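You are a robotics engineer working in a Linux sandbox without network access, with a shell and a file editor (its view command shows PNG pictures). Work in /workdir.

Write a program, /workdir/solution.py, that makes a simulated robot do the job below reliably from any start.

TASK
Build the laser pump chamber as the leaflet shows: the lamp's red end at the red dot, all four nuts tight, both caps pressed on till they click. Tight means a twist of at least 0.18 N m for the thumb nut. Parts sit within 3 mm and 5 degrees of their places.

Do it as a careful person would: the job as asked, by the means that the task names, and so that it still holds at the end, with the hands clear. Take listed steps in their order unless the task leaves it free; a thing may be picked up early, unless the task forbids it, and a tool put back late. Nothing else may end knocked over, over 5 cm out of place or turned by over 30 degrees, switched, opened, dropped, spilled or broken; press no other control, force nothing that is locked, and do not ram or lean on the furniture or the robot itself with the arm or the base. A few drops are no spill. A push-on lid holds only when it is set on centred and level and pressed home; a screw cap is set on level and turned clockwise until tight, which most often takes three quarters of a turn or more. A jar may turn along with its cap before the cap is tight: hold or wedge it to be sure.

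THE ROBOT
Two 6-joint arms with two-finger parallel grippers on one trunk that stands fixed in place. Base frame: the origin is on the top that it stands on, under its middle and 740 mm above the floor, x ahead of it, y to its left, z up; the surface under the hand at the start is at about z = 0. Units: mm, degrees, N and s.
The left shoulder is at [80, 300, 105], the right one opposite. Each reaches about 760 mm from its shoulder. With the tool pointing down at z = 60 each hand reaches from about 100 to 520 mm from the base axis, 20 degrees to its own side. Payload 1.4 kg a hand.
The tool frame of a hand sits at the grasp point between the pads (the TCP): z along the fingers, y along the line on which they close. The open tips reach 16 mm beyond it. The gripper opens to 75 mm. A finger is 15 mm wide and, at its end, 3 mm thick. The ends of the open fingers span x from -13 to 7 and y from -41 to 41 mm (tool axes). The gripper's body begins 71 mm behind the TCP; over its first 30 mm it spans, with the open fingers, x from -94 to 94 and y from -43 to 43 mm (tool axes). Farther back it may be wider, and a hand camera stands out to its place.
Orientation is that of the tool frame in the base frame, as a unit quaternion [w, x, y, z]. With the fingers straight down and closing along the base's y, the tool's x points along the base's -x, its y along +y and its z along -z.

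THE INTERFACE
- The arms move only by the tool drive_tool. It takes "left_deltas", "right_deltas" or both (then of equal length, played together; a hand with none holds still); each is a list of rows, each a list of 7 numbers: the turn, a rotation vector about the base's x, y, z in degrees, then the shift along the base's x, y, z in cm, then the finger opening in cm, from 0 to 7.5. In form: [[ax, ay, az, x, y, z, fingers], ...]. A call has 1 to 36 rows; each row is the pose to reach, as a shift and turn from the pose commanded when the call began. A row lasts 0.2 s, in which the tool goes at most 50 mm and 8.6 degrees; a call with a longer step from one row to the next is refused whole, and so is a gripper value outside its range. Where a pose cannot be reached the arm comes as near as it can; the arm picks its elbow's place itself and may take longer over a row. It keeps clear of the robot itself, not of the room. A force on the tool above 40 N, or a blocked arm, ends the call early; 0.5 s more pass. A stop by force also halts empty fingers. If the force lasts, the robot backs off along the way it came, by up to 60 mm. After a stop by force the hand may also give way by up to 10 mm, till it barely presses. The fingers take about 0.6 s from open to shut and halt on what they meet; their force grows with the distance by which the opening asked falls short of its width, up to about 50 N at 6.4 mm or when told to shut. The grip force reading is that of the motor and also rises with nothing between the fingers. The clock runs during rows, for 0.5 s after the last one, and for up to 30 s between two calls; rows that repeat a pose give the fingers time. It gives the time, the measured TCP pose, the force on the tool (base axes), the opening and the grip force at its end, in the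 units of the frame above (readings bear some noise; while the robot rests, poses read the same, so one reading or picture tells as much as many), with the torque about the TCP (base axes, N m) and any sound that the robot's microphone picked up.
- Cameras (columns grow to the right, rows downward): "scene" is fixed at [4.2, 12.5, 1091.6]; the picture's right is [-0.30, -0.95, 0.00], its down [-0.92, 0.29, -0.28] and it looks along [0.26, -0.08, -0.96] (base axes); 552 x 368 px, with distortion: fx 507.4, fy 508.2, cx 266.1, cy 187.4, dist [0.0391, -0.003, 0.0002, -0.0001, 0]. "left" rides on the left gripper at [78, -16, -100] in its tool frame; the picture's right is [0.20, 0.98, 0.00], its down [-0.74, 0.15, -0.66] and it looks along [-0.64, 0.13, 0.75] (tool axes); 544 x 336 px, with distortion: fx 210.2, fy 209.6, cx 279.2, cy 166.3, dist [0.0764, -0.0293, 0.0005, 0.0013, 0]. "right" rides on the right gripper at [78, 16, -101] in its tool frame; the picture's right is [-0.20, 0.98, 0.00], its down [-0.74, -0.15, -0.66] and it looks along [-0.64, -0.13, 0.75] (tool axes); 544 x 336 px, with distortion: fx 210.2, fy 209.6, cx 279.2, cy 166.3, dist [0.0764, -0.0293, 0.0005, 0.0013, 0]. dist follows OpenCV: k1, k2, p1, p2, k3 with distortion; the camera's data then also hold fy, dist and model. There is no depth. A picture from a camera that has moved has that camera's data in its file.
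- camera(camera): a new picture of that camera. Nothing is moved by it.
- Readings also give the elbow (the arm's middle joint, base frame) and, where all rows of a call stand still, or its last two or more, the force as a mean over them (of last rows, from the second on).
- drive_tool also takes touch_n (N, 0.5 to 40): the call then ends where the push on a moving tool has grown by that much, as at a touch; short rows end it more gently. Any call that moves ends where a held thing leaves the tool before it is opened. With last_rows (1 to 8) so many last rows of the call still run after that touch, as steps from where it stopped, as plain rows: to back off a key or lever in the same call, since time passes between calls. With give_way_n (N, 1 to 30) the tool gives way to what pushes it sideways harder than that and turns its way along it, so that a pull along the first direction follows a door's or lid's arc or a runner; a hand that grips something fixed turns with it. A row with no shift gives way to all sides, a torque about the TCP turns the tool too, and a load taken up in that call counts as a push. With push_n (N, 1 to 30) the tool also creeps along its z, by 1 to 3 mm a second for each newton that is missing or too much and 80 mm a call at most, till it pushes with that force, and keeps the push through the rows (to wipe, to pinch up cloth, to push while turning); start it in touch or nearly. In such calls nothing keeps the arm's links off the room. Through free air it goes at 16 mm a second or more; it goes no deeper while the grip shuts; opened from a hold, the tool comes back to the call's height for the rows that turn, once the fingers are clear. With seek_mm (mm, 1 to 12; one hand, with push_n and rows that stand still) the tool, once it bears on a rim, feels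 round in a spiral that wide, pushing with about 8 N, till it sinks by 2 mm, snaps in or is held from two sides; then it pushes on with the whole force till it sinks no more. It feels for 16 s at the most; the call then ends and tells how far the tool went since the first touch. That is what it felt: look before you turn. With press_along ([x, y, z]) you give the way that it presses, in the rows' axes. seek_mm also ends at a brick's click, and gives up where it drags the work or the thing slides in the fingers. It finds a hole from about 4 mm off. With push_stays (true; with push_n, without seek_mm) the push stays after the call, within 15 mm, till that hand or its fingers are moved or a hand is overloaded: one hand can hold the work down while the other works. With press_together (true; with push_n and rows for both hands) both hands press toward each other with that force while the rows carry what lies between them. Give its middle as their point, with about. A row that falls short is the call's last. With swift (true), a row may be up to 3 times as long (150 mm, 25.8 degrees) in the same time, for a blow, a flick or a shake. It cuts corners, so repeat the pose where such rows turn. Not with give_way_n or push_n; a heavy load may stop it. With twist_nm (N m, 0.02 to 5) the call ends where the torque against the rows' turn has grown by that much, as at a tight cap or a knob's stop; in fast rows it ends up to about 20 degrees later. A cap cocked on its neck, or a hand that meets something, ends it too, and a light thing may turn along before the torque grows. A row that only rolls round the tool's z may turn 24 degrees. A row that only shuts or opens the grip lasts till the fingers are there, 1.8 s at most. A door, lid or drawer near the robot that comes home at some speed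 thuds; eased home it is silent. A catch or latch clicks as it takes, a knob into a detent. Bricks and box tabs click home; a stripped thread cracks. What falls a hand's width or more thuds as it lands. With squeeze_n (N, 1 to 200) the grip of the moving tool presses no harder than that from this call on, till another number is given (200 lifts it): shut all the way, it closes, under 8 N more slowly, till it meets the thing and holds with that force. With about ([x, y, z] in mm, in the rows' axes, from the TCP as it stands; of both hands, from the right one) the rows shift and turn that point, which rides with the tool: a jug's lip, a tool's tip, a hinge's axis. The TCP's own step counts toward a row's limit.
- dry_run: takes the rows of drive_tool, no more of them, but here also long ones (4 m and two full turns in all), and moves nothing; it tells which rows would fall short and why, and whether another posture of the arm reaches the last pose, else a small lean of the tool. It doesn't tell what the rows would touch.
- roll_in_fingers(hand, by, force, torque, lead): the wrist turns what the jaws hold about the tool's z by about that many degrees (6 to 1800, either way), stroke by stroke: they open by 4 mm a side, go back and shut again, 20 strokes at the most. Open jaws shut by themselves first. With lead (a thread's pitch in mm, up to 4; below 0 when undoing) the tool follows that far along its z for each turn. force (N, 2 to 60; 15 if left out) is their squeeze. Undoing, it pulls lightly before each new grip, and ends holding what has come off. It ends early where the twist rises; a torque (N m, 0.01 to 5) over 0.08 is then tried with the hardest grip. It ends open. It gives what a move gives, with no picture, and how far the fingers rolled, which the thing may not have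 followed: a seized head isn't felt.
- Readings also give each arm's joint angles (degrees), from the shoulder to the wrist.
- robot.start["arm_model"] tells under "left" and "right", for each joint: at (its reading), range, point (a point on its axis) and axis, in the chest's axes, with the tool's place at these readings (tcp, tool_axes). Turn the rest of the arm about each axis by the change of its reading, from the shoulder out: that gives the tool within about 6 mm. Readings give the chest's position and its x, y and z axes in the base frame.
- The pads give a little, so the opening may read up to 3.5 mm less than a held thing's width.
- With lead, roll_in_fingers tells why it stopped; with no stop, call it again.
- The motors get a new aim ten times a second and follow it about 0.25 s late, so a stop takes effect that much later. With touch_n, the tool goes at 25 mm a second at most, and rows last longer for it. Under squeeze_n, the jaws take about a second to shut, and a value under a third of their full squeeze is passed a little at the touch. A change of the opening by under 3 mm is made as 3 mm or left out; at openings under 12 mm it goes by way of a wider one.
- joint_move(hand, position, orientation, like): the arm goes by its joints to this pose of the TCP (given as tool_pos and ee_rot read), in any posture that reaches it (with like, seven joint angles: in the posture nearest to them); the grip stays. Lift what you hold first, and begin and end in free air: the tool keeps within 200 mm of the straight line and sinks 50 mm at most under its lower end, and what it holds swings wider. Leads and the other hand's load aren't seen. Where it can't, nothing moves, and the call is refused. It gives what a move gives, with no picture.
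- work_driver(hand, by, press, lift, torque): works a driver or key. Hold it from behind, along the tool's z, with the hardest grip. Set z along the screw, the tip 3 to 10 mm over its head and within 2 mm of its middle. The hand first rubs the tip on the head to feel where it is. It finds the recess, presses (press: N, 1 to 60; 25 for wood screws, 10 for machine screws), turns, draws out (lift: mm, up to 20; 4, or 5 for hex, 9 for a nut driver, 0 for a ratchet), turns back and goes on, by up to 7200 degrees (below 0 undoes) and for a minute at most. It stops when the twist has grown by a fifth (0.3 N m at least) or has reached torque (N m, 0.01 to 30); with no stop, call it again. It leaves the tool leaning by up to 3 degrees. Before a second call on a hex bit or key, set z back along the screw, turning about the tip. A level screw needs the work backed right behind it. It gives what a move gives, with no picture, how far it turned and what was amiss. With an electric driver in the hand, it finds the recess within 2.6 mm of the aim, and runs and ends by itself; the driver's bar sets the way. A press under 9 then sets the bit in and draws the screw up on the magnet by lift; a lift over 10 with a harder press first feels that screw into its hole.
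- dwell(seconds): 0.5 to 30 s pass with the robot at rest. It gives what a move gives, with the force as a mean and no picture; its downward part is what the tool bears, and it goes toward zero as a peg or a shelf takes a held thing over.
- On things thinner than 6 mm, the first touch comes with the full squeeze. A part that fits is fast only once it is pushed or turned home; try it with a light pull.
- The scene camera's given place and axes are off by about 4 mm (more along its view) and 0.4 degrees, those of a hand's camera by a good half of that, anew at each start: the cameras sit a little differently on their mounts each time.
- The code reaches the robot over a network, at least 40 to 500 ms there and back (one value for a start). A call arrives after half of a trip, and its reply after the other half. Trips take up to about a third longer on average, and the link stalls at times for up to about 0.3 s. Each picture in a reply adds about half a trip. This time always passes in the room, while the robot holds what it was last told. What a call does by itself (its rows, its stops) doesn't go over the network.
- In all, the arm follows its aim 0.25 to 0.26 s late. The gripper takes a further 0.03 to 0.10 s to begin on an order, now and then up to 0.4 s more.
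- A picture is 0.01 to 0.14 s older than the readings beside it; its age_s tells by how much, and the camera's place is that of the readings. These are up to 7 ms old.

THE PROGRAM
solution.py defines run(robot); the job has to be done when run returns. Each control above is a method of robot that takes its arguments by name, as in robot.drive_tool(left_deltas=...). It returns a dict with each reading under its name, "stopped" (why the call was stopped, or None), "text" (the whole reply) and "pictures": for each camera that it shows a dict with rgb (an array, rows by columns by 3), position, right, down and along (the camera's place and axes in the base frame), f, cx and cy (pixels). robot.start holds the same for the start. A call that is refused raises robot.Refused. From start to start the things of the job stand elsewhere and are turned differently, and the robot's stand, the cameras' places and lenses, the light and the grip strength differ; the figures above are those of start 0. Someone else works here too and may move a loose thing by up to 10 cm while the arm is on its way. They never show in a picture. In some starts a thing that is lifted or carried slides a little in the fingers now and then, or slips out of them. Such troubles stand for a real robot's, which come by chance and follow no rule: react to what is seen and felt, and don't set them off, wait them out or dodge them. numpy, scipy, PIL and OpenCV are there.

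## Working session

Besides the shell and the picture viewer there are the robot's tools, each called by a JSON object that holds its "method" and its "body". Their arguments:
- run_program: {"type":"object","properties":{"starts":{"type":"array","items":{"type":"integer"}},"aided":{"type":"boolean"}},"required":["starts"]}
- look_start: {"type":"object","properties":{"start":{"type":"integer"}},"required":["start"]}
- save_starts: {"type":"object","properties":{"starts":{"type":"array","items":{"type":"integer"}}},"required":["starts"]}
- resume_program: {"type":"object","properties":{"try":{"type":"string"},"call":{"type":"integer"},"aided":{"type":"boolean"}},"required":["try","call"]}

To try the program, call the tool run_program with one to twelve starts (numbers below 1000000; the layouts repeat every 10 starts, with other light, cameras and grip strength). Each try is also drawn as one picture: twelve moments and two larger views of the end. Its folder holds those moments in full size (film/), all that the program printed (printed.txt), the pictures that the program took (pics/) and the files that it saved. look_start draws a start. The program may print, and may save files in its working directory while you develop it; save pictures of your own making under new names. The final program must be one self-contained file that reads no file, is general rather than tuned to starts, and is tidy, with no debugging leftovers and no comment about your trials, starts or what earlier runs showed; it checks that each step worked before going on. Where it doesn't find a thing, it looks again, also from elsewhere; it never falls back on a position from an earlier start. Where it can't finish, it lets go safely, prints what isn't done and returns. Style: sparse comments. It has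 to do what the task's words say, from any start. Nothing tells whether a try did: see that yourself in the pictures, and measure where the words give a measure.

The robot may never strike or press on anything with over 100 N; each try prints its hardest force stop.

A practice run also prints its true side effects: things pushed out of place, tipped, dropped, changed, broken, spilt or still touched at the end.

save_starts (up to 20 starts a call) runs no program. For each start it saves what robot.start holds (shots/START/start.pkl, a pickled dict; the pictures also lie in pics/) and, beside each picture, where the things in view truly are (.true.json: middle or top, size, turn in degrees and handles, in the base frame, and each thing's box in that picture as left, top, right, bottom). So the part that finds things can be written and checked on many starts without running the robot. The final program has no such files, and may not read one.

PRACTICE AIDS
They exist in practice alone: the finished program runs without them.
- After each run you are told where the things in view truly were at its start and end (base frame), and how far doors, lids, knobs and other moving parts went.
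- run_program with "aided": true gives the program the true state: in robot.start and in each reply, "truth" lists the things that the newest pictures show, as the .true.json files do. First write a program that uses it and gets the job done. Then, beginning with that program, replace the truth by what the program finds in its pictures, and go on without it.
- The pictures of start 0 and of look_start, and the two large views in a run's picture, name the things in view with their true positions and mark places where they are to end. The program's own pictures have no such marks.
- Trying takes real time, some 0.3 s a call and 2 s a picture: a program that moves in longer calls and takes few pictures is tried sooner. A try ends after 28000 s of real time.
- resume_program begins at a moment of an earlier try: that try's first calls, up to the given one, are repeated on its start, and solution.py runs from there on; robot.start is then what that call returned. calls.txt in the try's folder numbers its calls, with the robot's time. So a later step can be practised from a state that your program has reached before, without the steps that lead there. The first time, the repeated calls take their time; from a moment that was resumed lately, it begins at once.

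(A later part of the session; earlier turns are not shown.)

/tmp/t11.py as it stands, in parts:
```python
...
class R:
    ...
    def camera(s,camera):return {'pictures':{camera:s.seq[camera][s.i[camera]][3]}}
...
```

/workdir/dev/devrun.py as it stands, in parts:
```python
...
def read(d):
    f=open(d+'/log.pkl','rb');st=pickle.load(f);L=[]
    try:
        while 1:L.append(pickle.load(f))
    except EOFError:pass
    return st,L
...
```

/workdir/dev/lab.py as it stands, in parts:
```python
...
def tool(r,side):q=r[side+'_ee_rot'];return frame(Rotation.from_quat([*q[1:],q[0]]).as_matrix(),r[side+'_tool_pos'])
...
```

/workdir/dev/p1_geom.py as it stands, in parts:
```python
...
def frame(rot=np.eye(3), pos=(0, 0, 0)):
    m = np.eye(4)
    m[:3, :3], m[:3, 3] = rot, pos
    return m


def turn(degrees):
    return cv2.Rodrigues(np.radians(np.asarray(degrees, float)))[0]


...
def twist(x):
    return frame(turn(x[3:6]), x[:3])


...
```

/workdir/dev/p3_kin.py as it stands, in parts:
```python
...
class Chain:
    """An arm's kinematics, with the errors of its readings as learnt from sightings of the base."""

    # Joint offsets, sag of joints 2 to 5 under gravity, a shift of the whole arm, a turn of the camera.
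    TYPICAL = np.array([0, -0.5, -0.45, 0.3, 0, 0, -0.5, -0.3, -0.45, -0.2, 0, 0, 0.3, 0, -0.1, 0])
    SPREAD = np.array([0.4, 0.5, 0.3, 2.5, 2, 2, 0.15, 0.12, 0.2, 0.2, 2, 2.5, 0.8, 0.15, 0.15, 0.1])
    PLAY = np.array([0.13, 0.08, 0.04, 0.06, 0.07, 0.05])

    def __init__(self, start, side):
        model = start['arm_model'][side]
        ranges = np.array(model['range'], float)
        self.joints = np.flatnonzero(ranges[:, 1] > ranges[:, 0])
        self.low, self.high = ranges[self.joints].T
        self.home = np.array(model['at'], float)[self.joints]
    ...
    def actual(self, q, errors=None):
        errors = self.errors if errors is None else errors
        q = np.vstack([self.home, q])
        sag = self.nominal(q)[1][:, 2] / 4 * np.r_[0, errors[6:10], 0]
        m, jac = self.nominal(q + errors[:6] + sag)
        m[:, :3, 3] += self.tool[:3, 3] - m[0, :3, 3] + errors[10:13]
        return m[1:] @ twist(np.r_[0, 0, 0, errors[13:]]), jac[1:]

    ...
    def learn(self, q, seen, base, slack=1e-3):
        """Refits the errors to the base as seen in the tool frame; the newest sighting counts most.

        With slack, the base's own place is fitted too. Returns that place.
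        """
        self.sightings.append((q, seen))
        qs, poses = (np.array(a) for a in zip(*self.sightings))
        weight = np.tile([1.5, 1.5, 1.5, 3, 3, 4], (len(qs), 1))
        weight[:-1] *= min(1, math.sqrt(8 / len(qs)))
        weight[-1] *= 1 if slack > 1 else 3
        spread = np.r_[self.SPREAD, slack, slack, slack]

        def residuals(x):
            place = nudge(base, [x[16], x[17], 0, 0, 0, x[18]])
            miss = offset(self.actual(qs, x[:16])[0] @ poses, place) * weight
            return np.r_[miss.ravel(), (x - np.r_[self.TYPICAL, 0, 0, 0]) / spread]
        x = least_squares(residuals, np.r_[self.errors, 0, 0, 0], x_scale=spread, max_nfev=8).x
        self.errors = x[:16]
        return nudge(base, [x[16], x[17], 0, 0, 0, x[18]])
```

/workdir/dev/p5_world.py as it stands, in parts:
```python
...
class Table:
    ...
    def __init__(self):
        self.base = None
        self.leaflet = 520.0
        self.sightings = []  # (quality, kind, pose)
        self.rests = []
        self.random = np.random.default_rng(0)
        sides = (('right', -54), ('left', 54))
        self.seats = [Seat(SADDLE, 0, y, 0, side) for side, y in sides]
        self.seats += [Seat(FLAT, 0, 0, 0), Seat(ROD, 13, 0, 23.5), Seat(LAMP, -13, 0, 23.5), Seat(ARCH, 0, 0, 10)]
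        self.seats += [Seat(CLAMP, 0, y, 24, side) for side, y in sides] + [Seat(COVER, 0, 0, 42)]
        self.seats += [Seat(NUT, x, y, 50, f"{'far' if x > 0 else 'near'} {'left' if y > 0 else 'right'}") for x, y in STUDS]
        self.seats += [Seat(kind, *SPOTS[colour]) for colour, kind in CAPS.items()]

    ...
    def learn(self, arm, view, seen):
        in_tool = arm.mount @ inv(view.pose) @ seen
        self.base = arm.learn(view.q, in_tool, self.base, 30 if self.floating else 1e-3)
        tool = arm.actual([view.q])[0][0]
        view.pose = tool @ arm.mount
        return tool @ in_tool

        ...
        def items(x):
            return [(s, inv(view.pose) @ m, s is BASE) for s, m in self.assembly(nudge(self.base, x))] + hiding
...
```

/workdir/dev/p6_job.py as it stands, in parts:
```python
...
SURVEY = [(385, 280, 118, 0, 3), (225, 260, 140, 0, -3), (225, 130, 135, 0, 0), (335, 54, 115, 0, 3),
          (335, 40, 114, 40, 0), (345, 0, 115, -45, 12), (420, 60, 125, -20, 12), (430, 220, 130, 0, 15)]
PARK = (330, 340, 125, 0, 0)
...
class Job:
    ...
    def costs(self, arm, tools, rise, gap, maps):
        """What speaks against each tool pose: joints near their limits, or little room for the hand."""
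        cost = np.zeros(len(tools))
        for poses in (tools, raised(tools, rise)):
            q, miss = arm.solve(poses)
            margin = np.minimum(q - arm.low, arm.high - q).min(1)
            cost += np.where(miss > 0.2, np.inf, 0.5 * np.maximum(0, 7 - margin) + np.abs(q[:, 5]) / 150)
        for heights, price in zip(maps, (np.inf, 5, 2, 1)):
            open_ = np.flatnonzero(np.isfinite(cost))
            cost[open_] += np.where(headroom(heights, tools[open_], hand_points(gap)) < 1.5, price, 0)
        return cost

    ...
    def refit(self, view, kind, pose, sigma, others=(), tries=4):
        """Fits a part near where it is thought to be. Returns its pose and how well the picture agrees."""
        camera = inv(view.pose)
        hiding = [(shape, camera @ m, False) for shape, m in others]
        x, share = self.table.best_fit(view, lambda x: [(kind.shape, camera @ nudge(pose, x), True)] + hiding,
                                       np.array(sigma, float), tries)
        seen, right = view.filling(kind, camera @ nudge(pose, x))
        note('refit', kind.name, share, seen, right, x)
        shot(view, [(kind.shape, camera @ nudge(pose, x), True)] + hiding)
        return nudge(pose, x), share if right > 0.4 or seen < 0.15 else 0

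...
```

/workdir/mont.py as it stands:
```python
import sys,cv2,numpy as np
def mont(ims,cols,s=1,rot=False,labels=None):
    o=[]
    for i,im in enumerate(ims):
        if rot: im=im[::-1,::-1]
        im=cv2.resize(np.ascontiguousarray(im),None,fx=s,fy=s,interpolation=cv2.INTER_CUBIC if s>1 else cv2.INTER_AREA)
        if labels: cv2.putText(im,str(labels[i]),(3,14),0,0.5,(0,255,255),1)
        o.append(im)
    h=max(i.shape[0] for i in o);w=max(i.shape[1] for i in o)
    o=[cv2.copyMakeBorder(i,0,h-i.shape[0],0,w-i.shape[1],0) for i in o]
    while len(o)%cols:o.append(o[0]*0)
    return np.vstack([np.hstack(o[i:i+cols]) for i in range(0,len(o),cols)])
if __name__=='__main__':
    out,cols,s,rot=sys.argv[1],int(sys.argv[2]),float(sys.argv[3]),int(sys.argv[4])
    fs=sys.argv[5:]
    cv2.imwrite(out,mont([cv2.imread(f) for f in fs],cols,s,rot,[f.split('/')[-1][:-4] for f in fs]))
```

```bash
cd /workdir && cat runs/006_start18/notes.txt | cut -c1-250 | grep -v '^ ' ; export OMP_NUM_THREADS=1; python3 dev/devrun.py runs/006_start18 2>&1 | tail -1; ls /tmp/shots; python3 mont.py v/a.png 3 0.6 0 /tmp/shots/*
```

```text
#17 base 0.79 [-0.7 0.7 0.5 -0.0 0.2 -0.1]
#17 base 0.87 [-2.2 1.3 -0.1 0.2 -0.0 0.0]
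#17 base 0.79 [0.1 -1.0 -1.6 -0.4 0.7 -0.4]
#34 base 0.89 [-1.2 -1.8 1.2 -0.3 -0.0 0.0]
#34 base 0.80 [4.0 1.1 -0.3 0.4 -0.1 0.0]
#34 base 0.48 [0.8 1.9 -0.7 -0.5 1.9 0.2]
#34 world [337.9 0.8 20.2] 542.00 [('saddle', [210.0, -103.0, -1.0], 159), ('saddle', [236.0, -180.0, -3.0], 167), ('blue cap', [445.0, 38.0, -1.0], 0), ('thumb nut', [442.0, -12.0, -0.0], 0), ('orange cap', [454.0, 111.0, -0.0], 0), ('thumb nut', [4
#34 plan right saddle 2.84 right ((0 0) (0 0 7)) -12.51 -1.25
#36 base 0.85 [1.1 -0.5 -1.2 -0.1 -0.2 0.0]
#36 refit saddle 0.93 1.00 0.78 [0.4 1.3 2.0 0.0 -0.1 -0.1]
#38 down [2.0 -0.4 -0.5 0.0 -0.3 0.0] None [-1.2 -0.7 1.0]
#39 refit saddle 0.88 1.00 0.39 [0.5 0.3 0.2 0.1 -0.1 0.1]
#39 PRINT right saddle: the saddle is not between the fingers
#39 plan right saddle 3.57 right ((0 0) (0 0 7)) -20.66 -1.25
#41 base 0.91 [-1.8 1.5 0.6 0.1 -0.1 0.3]
#41 refit saddle 0.93 1.00 0.81 [-0.5 1.3 0.4 0.0 -0.1 0.2]
#43 down [0.7 -0.4 -1.1 0.0 -0.0 0.1] None [-0.5 -0.2 0.6]
#44 refit saddle 0.89 1.00 0.43 [1.0 0.2 0.8 0.1 -0.0 -0.3]
#46 settled [0.6 0.4 0.9 0.2 -0.1 -0.2] None [-0.7 0.0 0.4]
#47 gripped 17.60 42.20 None [-1.1 0.2 -0.4]
#49 hold saddle 0.89 [-0.5 0.0 0.3 -0.2 -0.0 0.1] (0.58 0.57) 17.60
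#51 hold saddle 0.87 [-0.1 0.0 0.1 -0.1 -0.1 0.0] (0.58 0.60) 17.60
#51 base 0.86 [0.2 -0.5 -0.2 0.0 0.2 -0.1]
#51 hover [1.3 -2.1 -70.6 -0.5 0.8 0.3]
#55 hover [-0.3 0.1 -64.1 -0.2 0.1 0.0]
#56 hold saddle 0.89 [0.0 -0.0 0.0 -0.0 0.0 0.0] (0.58 0.59) 17.60
#56 base 0.87 [-0.4 0.2 0.6 0.0 0.1 0.1]
#56 hover [-0.5 0.4 -63.3 -0.2 0.1 0.2]
#59 hover [0.3 0.2 -61.8 -0.0 0.1 -0.1]
#60 lower [-0.3 0.1 -55.6 -0.1 0.1 -0.1] None [0.1 0.0 -1.0]
#61 lower [-0.3 0.1 -0.5 0.0 -0.0 -0.0] None [-0.7 -0.1 -0.4]
#62 open [0.4 0.6 0.2 0.1 -0.2 -0.0] None [-1.2 -0.5 0.2]
#65 base 0.87 [0.3 -0.4 -0.3 0.0 -0.0 0.1]
#65 refit saddle 0.90 1.00 0.87 [-0.4 0.1 -0.6 0.1 -0.1 -0.3]
#65 placed right saddle 0.90 [-0.4 0.1 -0.6 0.1 -0.1 -0.3]
#65 Traceback (most recent call last):
ValueError: min() iterable argument is empty

#65 cpu 9.28
ValueError: min() iterable argument is empty
0036_10.jpg
0039_12.jpg
0041_16.jpg
0044_18.jpg
0049_21.jpg
0051_22.jpg
0056_26.jpg
0065_34.jpg
```

View /workdir/v/a.png

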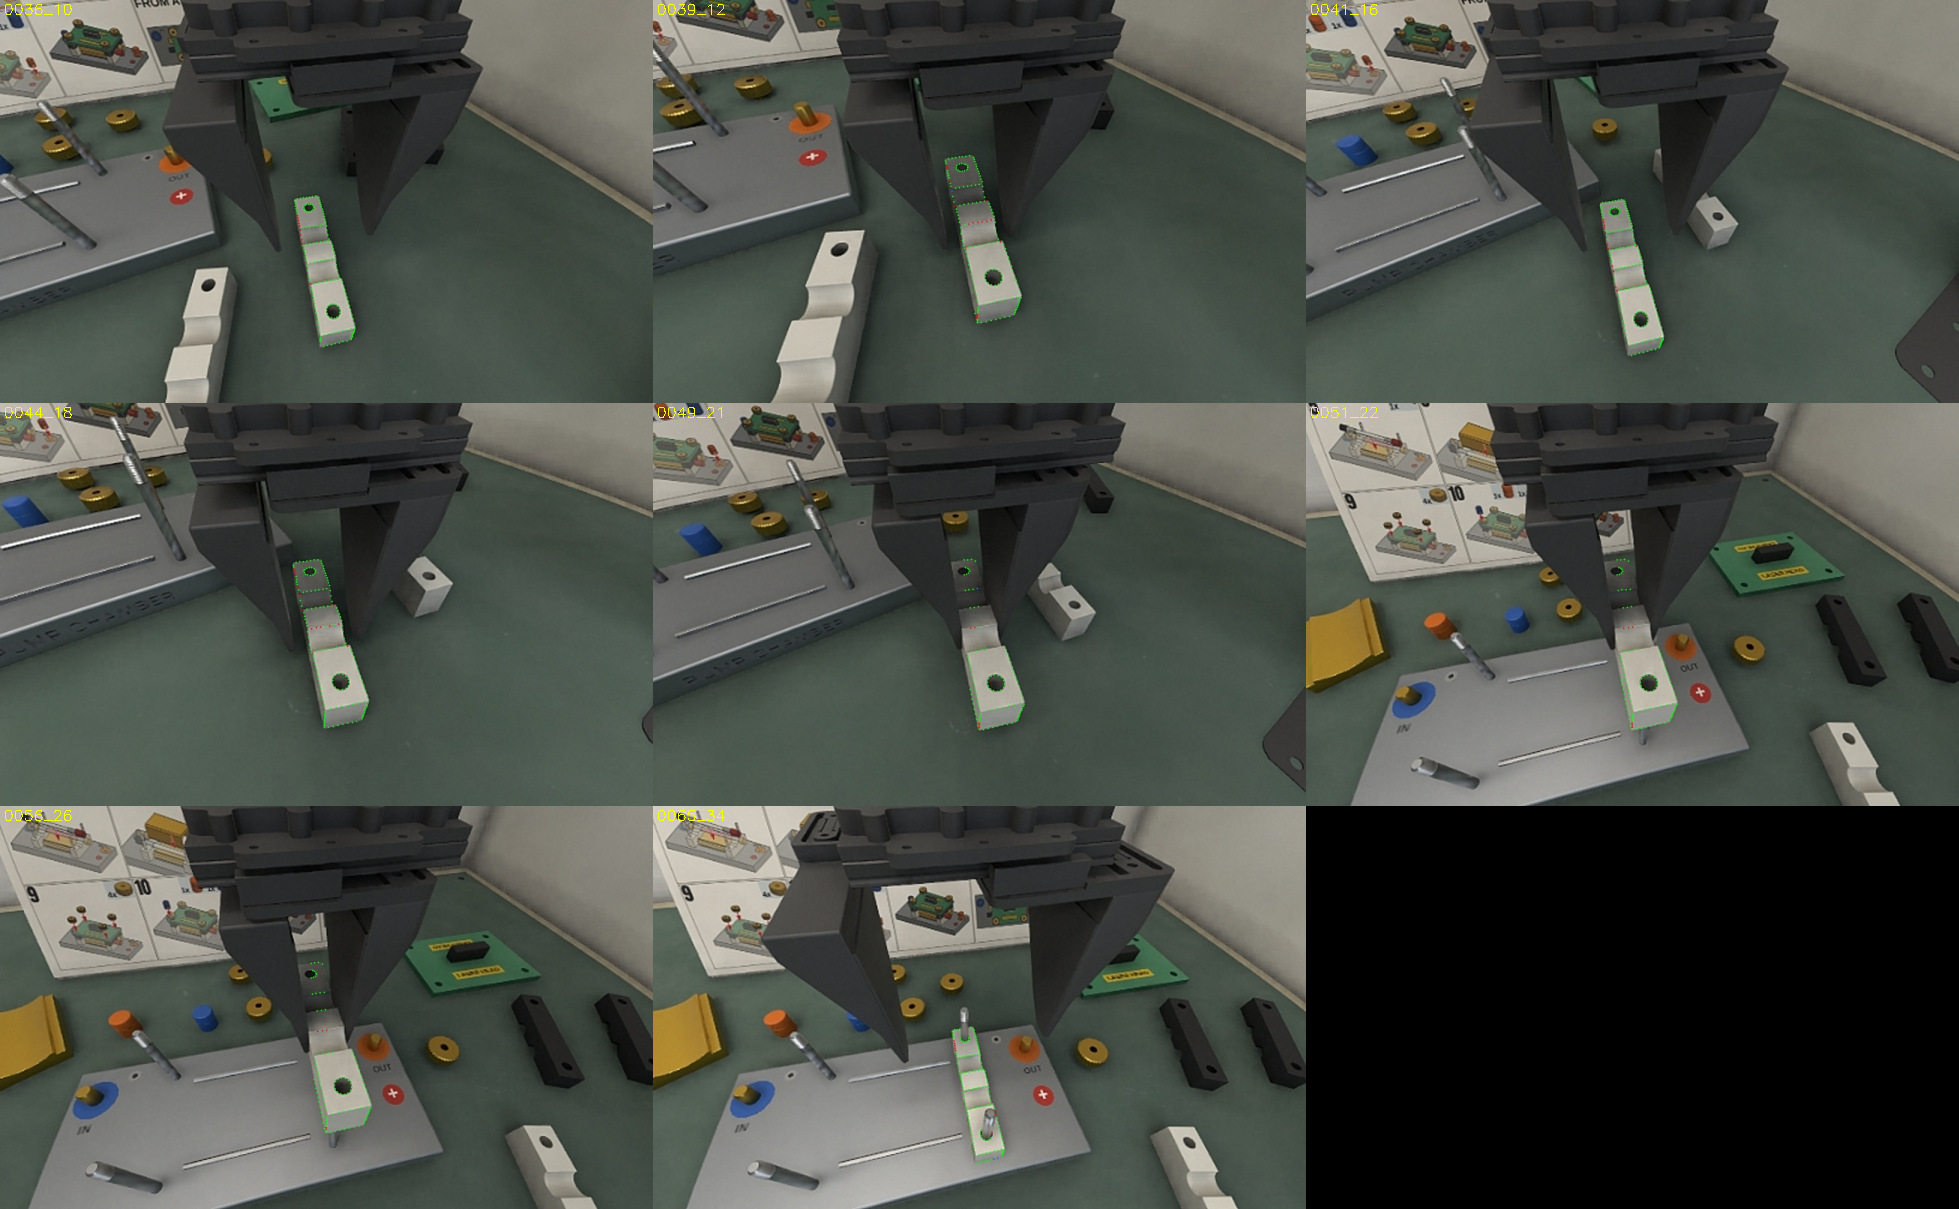

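```bash
cd /workdir && python3 - <<'E'
s=open('dev/p3_kin.py').read()
s=s.replace("a shift of the whole arm, a turn of the camera.","a turn of the camera, a shift and turn of the whole arm.")
s=s.replace("-0.45, -0.2, 0, 0, 0.3, 0, -0.1, 0])","-0.45, -0.2, 0, -0.1, 0, 0, 0, 0.3, 0])")
s=s.replace("0.2, 0.2, 2, 2.5, 0.8, 0.15, 0.15, 0.1])","0.2, 0.2, 0.15, 0.15, 0.1, 6, 6, 0.8, 1])")
s=s.replace('''        m[:, :3, 3] += self.tool[:3, 3] - m[0, :3, 3] + errors[10:13]
        return m[1:] @ twist(np.r_[0, 0, 0, errors[13:]]), jac[1:]''','''        m[:, :3, 3] += self.tool[:3, 3] - m[0, :3, 3]
        return at(*errors[13:]) @ m[1:] @ frame(turn(errors[10:13])), jac[1:]''')
s=s.replace("[x[16], x[17], 0, 0, 0, x[18]]","[x[-3], x[-2], 0, 0, 0, x[-1]]").replace("x[:16]","x[:-3]")
s=s.replace("        weight[-1] *= 1 if slack > 1 else 3\n","        weight[-1] *= 1 if slack > 1 else 2.5\n")
open('dev/p3_kin.py','w').write(s)
s=open('dev/p6_job.py').read()
s=s.replace("share if right > 0.4 or seen < 0.15 else 0","share if right > 0.2 or seen < 0.15 else 0")
s=s.replace("(335, 40, 114, 40, 0), (345","(335, 40, 114, 40, 0), (335, 70, 115, -90, 8), (345")
s=s.replace("0.5 * np.maximum(0, 7 - margin)","0.7 * np.maximum(0, 8 - margin)")
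open('dev/p6_job.py','w').write(s)
s=open('dev/p5_world.py').read()
s=s.replace("30 if self.floating","100 if self.floating").replace("        self.base = None\n","        self.base, self.floating = None, True\n")
open('dev/p5_world.py','w').write(s)
E
```

```text
(no output)
```

{"method": "run_program", "body": {"starts": [18], "aided": true}}

```text
start 18: the program ran to its end; ended at 128 s after 67 calls; force stops 0; side effects: head saddle is still touched; picture: runs/007_start18/film.png
truly, at the start (base frame, mm): tube saddle middle [206.0, -105.0, 12.0], turned -109.0 degrees; tube clamp middle [349.0, -267.0, 9.0], turned -113.0 degrees; tube saddle middle [235.0, -182.0, 12.0], turned -101.0 degrees; tube clamp middle [335.0, -345.0, 9.0], turned -122.0 degrees; flat reflector middle [449.0, 198.0, 7.0], turned 28.0 degrees; arched reflector middle [461.0, 327.0, 15.0], turned 5.0 degrees; laser rod middle [339.0, 270.0, 20.0], turned -104.0 degrees; arc lamp middle [292.0, 281.0, 20.0], turned -104.0 degrees; chamber cover middle [471.0, -267.0, 13.0], turned -90.0 degrees; thumb nut middle [496.0, 6.0, 8.0], turned -105.0 degrees; thumb nut middle [437.0, -11.0, 8.0], turned -92.0 degrees; thumb nut middle [468.0, -58.0, 8.0], turned -82.0 degrees; thumb nut middle [353.0, -170.0, 8.0], turned -58.0 degrees; blue port cap middle [434.0, 41.0, 11.0], turned -105.0 degrees; orange port cap middle [442.0, 112.0, 11.0], turned -99.0 degrees; tube rest middle [316.0, 275.0, 10.0], turned -104.0 degrees
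truly, at the end (base frame, mm): tube saddle middle [206.0, -105.0, 12.0], turned -109.0 degrees; tube clamp middle [349.0, -267.0, 9.0], turned -113.0 degrees; tube saddle middle [332.0, -55.0, 80.0], turned -89.0 degrees; tube clamp middle [335.0, -345.0, 9.0], turned -122.0 degrees; flat reflector middle [449.0, 198.0, 7.0], turned 28.0 degrees; arched reflector middle [461.0, 327.0, 15.0], turned 5.0 degrees; laser rod middle [339.0, 270.0, 20.0], turned -104.0 degrees; arc lamp middle [292.0, 281.0, 20.0], turned -104.0 degrees; chamber cover middle [471.0, -267.0, 13.0], turned -90.0 degrees; thumb nut middle [496.0, 6.0, 8.0], turned -105.0 degrees; thumb nut middle [437.0, -11.0, 8.0], turned -92.0 degrees; thumb nut middle [468.0, -58.0, 8.0], turned -82.0 degrees; thumb nut middle [353.0, -170.0, 8.0], turned -58.0 degrees; blue port cap middle [434.0, 41.0, 11.0], turned -105.0 degrees; orange port cap middle [442.0, 112.0, 11.0], turned -99.0 degrees; tube rest middle [316.0, 275.0, 10.0], turned -104.0 degrees
left saddle: the saddle is not where it was
Traceback (most recent call last):
  File "/workdir/dev/devrun.py", line 59, in main
    try:G['run'](Rec(robot))
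        ~~~~~~~~^^^^^^^^^^^^
  File "/workdir/dev/p6_job.py", line 230, in run
    job.install(seat)
    ~~~~~~~~~~~^^^^^^
  File "/workdir/dev/p6_job.py", line 216, in install
    plan, pose = min(plans, key=lambda p: p[0][0])
                 ~~~^^^^^^^^^^^^^^^^^^^^^^^^^^^^^^
ValueError: min() iterable argument is empty
```

```bash
cd /workdir && cat > rp.sh <<'E'
#!/bin/bash
# rp.sh rundir from to : replay and show shots between calls
export OMP_NUM_THREADS=1; python3 dev/devrun.py runs/$1 $3 >/dev/null 2>&1
F=$(ls /tmp/shots/* | awk -F'[/_]' -v a=$2 -v b=$3 '$4+0>=a && $4+0<=b'); echo $F | wc -w
python3 mont.py v/a.png ${4:-3} ${5:-0.5} 0 $F
E
chmod +x rp.sh; cat runs/007_start18/notes.txt | cut -c1-200 | grep -v '^ ' ; ./rp.sh 007_start18 0 70;  python3 - <<'E'
import sys;sys.path.insert(0,'dev');import devrun,numpy as np
st,L=devrun.read('runs/007_start18')
for i in range(56,67):
    n,k,o=L[i]
    if n=='drive_tool':print(i+1,{a:(b if 'deltas' not in a else (len(b),np.round(b[-1],2))) for a,b in k.items()},o['clock'],o['right_tool_pos'],o['right_finger_gap'],o['right_grip_force'],o['right_contact_force'],o['text'].split('chest axes')[1][60:400])
E
```

```text
#19 base 0.81 [-1.3 0.3 0.3 0.0 0.3 0.1]
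#19 base 0.88 [-0.2 -0.5 0.6 0.2 0.1 -0.0]
#19 base 0.85 [-1.3 -0.5 -0.6 -0.1 0.1 -0.2]
#19 base 0.79 [-0.3 0.7 -0.3 -0.1 0.6 -0.2]
#38 base 0.86 [-0.6 -1.1 1.2 -0.4 -0.0 0.2]
#38 base 0.74 [1.4 -1.1 0.8 -0.1 0.1 0.0]
#38 base 0.79 [0.7 1.1 -1.0 0.2 0.0 0.1]
#38 base 0.70 [-0.0 0.3 -0.1 0.1 0.2 0.4]
#38 world [337.8 1.9 20.2] 542.00 [('saddle', [211.0, -101.0, -0.0], 159), ('arched reflector', [473.0, 325.0, -0.0], 94), ('saddle', [237.0, -180.0, -2.0], 168), ('orange cap', [450.0, 112.0, -1.0], 
#38 plan right saddle 2.84 right ((0 0) (0 0 7)) -12.42 -1.15
#40 base 0.86 [0.9 -0.2 0.3 -0.1 -0.5 0.0]
#40 refit saddle 0.94 1.00 0.76 [0.5 2.1 1.0 -0.0 -0.2 -0.1]
#42 down [0.9 -0.6 0.8 -0.1 0.0 0.2] None [-0.4 -0.2 0.7]
#43 refit saddle 0.88 1.00 0.42 [-0.1 -0.2 0.1 -0.0 -0.0 -0.0]
#44 settled [0.6 -0.1 0.9 -0.1 -0.0 -0.1] None [-0.8 -0.4 0.4]
#45 gripped 17.60 42.90 None [-0.4 0.2 1.1]
#47 hold saddle 0.88 [0.2 0.0 0.1 -0.2 0.1 0.2] (0.58 0.56) 17.60
#49 hold saddle 0.89 [-0.0 0.0 0.0 -0.1 -0.0 0.1] (0.58 0.60) 17.60
#49 base 0.88 [-1.1 -0.1 -0.4 -0.0 0.2 0.1]
#49 hover [0.3 0.5 -68.8 -0.2 0.6 0.2]
#53 hover [-0.7 -1.2 -63.3 -0.1 0.0 0.1]
#54 hold saddle 0.90 [-0.0 -0.0 0.0 0.0 -0.0 -0.0] (0.58 0.57) 17.60
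#54 base 0.86 [-0.3 0.4 0.8 0.0 -0.0 0.0]
#54 hover [-0.6 -0.9 -62.3 -0.1 -0.0 0.0]
#58 hover [0.0 0.2 -63.1 -0.1 0.0 0.1]
#59 lower [-1.4 0.0 -56.5 -0.2 0.3 -0.0] None [0.3 -0.7 -0.9]
#60 lower [0.5 1.1 -46.3 -0.4 0.2 -0.2] stopped in row 2 (right hand): the force on the tool changed by as much as was asked; the commanded pose now lies on the row's line, as far along as the tool go
#61 open [0.3 0.9 -46.6 -0.3 0.3 -0.1] None [-1.3 -1.0 -0.7]
#64 base 0.90 [0.7 0.5 -1.1 -0.1 -0.1 0.1]
#64 refit saddle 0.36 1.00 0.88 [3.1 -1.5 0.8 0.3 0.8 -0.2]
#64 placed right saddle 0.36 [3.1 -1.5 0.8 0.2 0.8 -0.2]
#64 plan left saddle 4.32 left ((0 0) (0 0 7)) -20.64 -1.15
#67 base 0.27 [-0.4 -1.5 1.9 0.8 -0.4 -0.4]
#67 refit saddle 0.16 0.24 0.19 [-0.9 1.8 -0.3 -0.0 0.0 -0.2]
#67 PRINT left saddle: the saddle is not where it was
#67 Traceback (most recent call last):
ValueError: min() iterable argument is empty

#67 cpu 11.21
7
57 {'right_deltas': (2, array([ 0.01, -0.07,  0.08,  0.02,  0.15,  0.03,  0.  ]))} 106.4 [330.7, -52.1, 106.3] 17.6 42.3 [-0.5, -1.4, -0.4] 
58 {'right_deltas': (2, array([-0.25,  0.18,  0.16, -0.04, -0.05, -0.11,  0.  ]))} 107.8 [330.3, -52.6, 106.7] 17.6 42.3 [-0.5, -0.6, -2.3] 
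59 {'right_deltas': (2, array([-0.09,  0.01,  0.02,  0.02,  0.02, -0.92,  0.  ])), 'touch_n': 12} 109.3 [331.7, -52.4, 100.1] 17.6 42.4 [0.3, -0.7, -0.9] 
60 {'right_deltas': (5, array([-0.17,  0.29, -0.18, -0.11, -0.  , -5.68,  0.  ])), 'touch_n': 12} 111.5 [330.4, -54.0, 91.0] 17.6 42.5 [-2.0, -2.0, -2.1] d in row 2 (right hand): the force on the tool changed by as much as was asked; the commanded pose now lies on the row's line, as far along as the tool got
61 {'right_deltas': (3, array([0.  , 0.  , 0.  , 0.  , 0.  , 0.  , 2.66])), 'squeeze_n': 200} 113.3 [330.3, -53.5, 90.2] 26.6 0.0 [-1.3, -1.0, -0.7] 
62 {'right_deltas': (6, array([ 2.16, -2.25, -0.29, -0.02, -0.13,  7.02,  2.66]))} 115.5 [331.1, -53.8, 156.2] 26.6 0.1 [-0.5, 0.2, -0.8] 
63 {'right_deltas': (3, array([0. , 0. , 0. , 0. , 0. , 0. , 7.5]))} 117.5 [330.9, -54.1, 159.9] 74.9 0.0 [-1.8, -1.2, -0.4] 
65 {'right_deltas': (13, array([ -1.47,   0.11,   1.11,   0.18, -28.73,  -3.54,   7.5 ]))} 122.2 [332.2, -341.1, 123.8] 74.9 0.1 [1.6, 0.3, 0.5] 
66 {'left_deltas': (22, array([ -1.46,   2.5 , -21.78, -12.34, -44.81,  -6.29,   4.8 ]))} 127.5 [332.0, -341.2, 123.7] 74.9 0.1 [1.3, 0.9, 0.9] 
```

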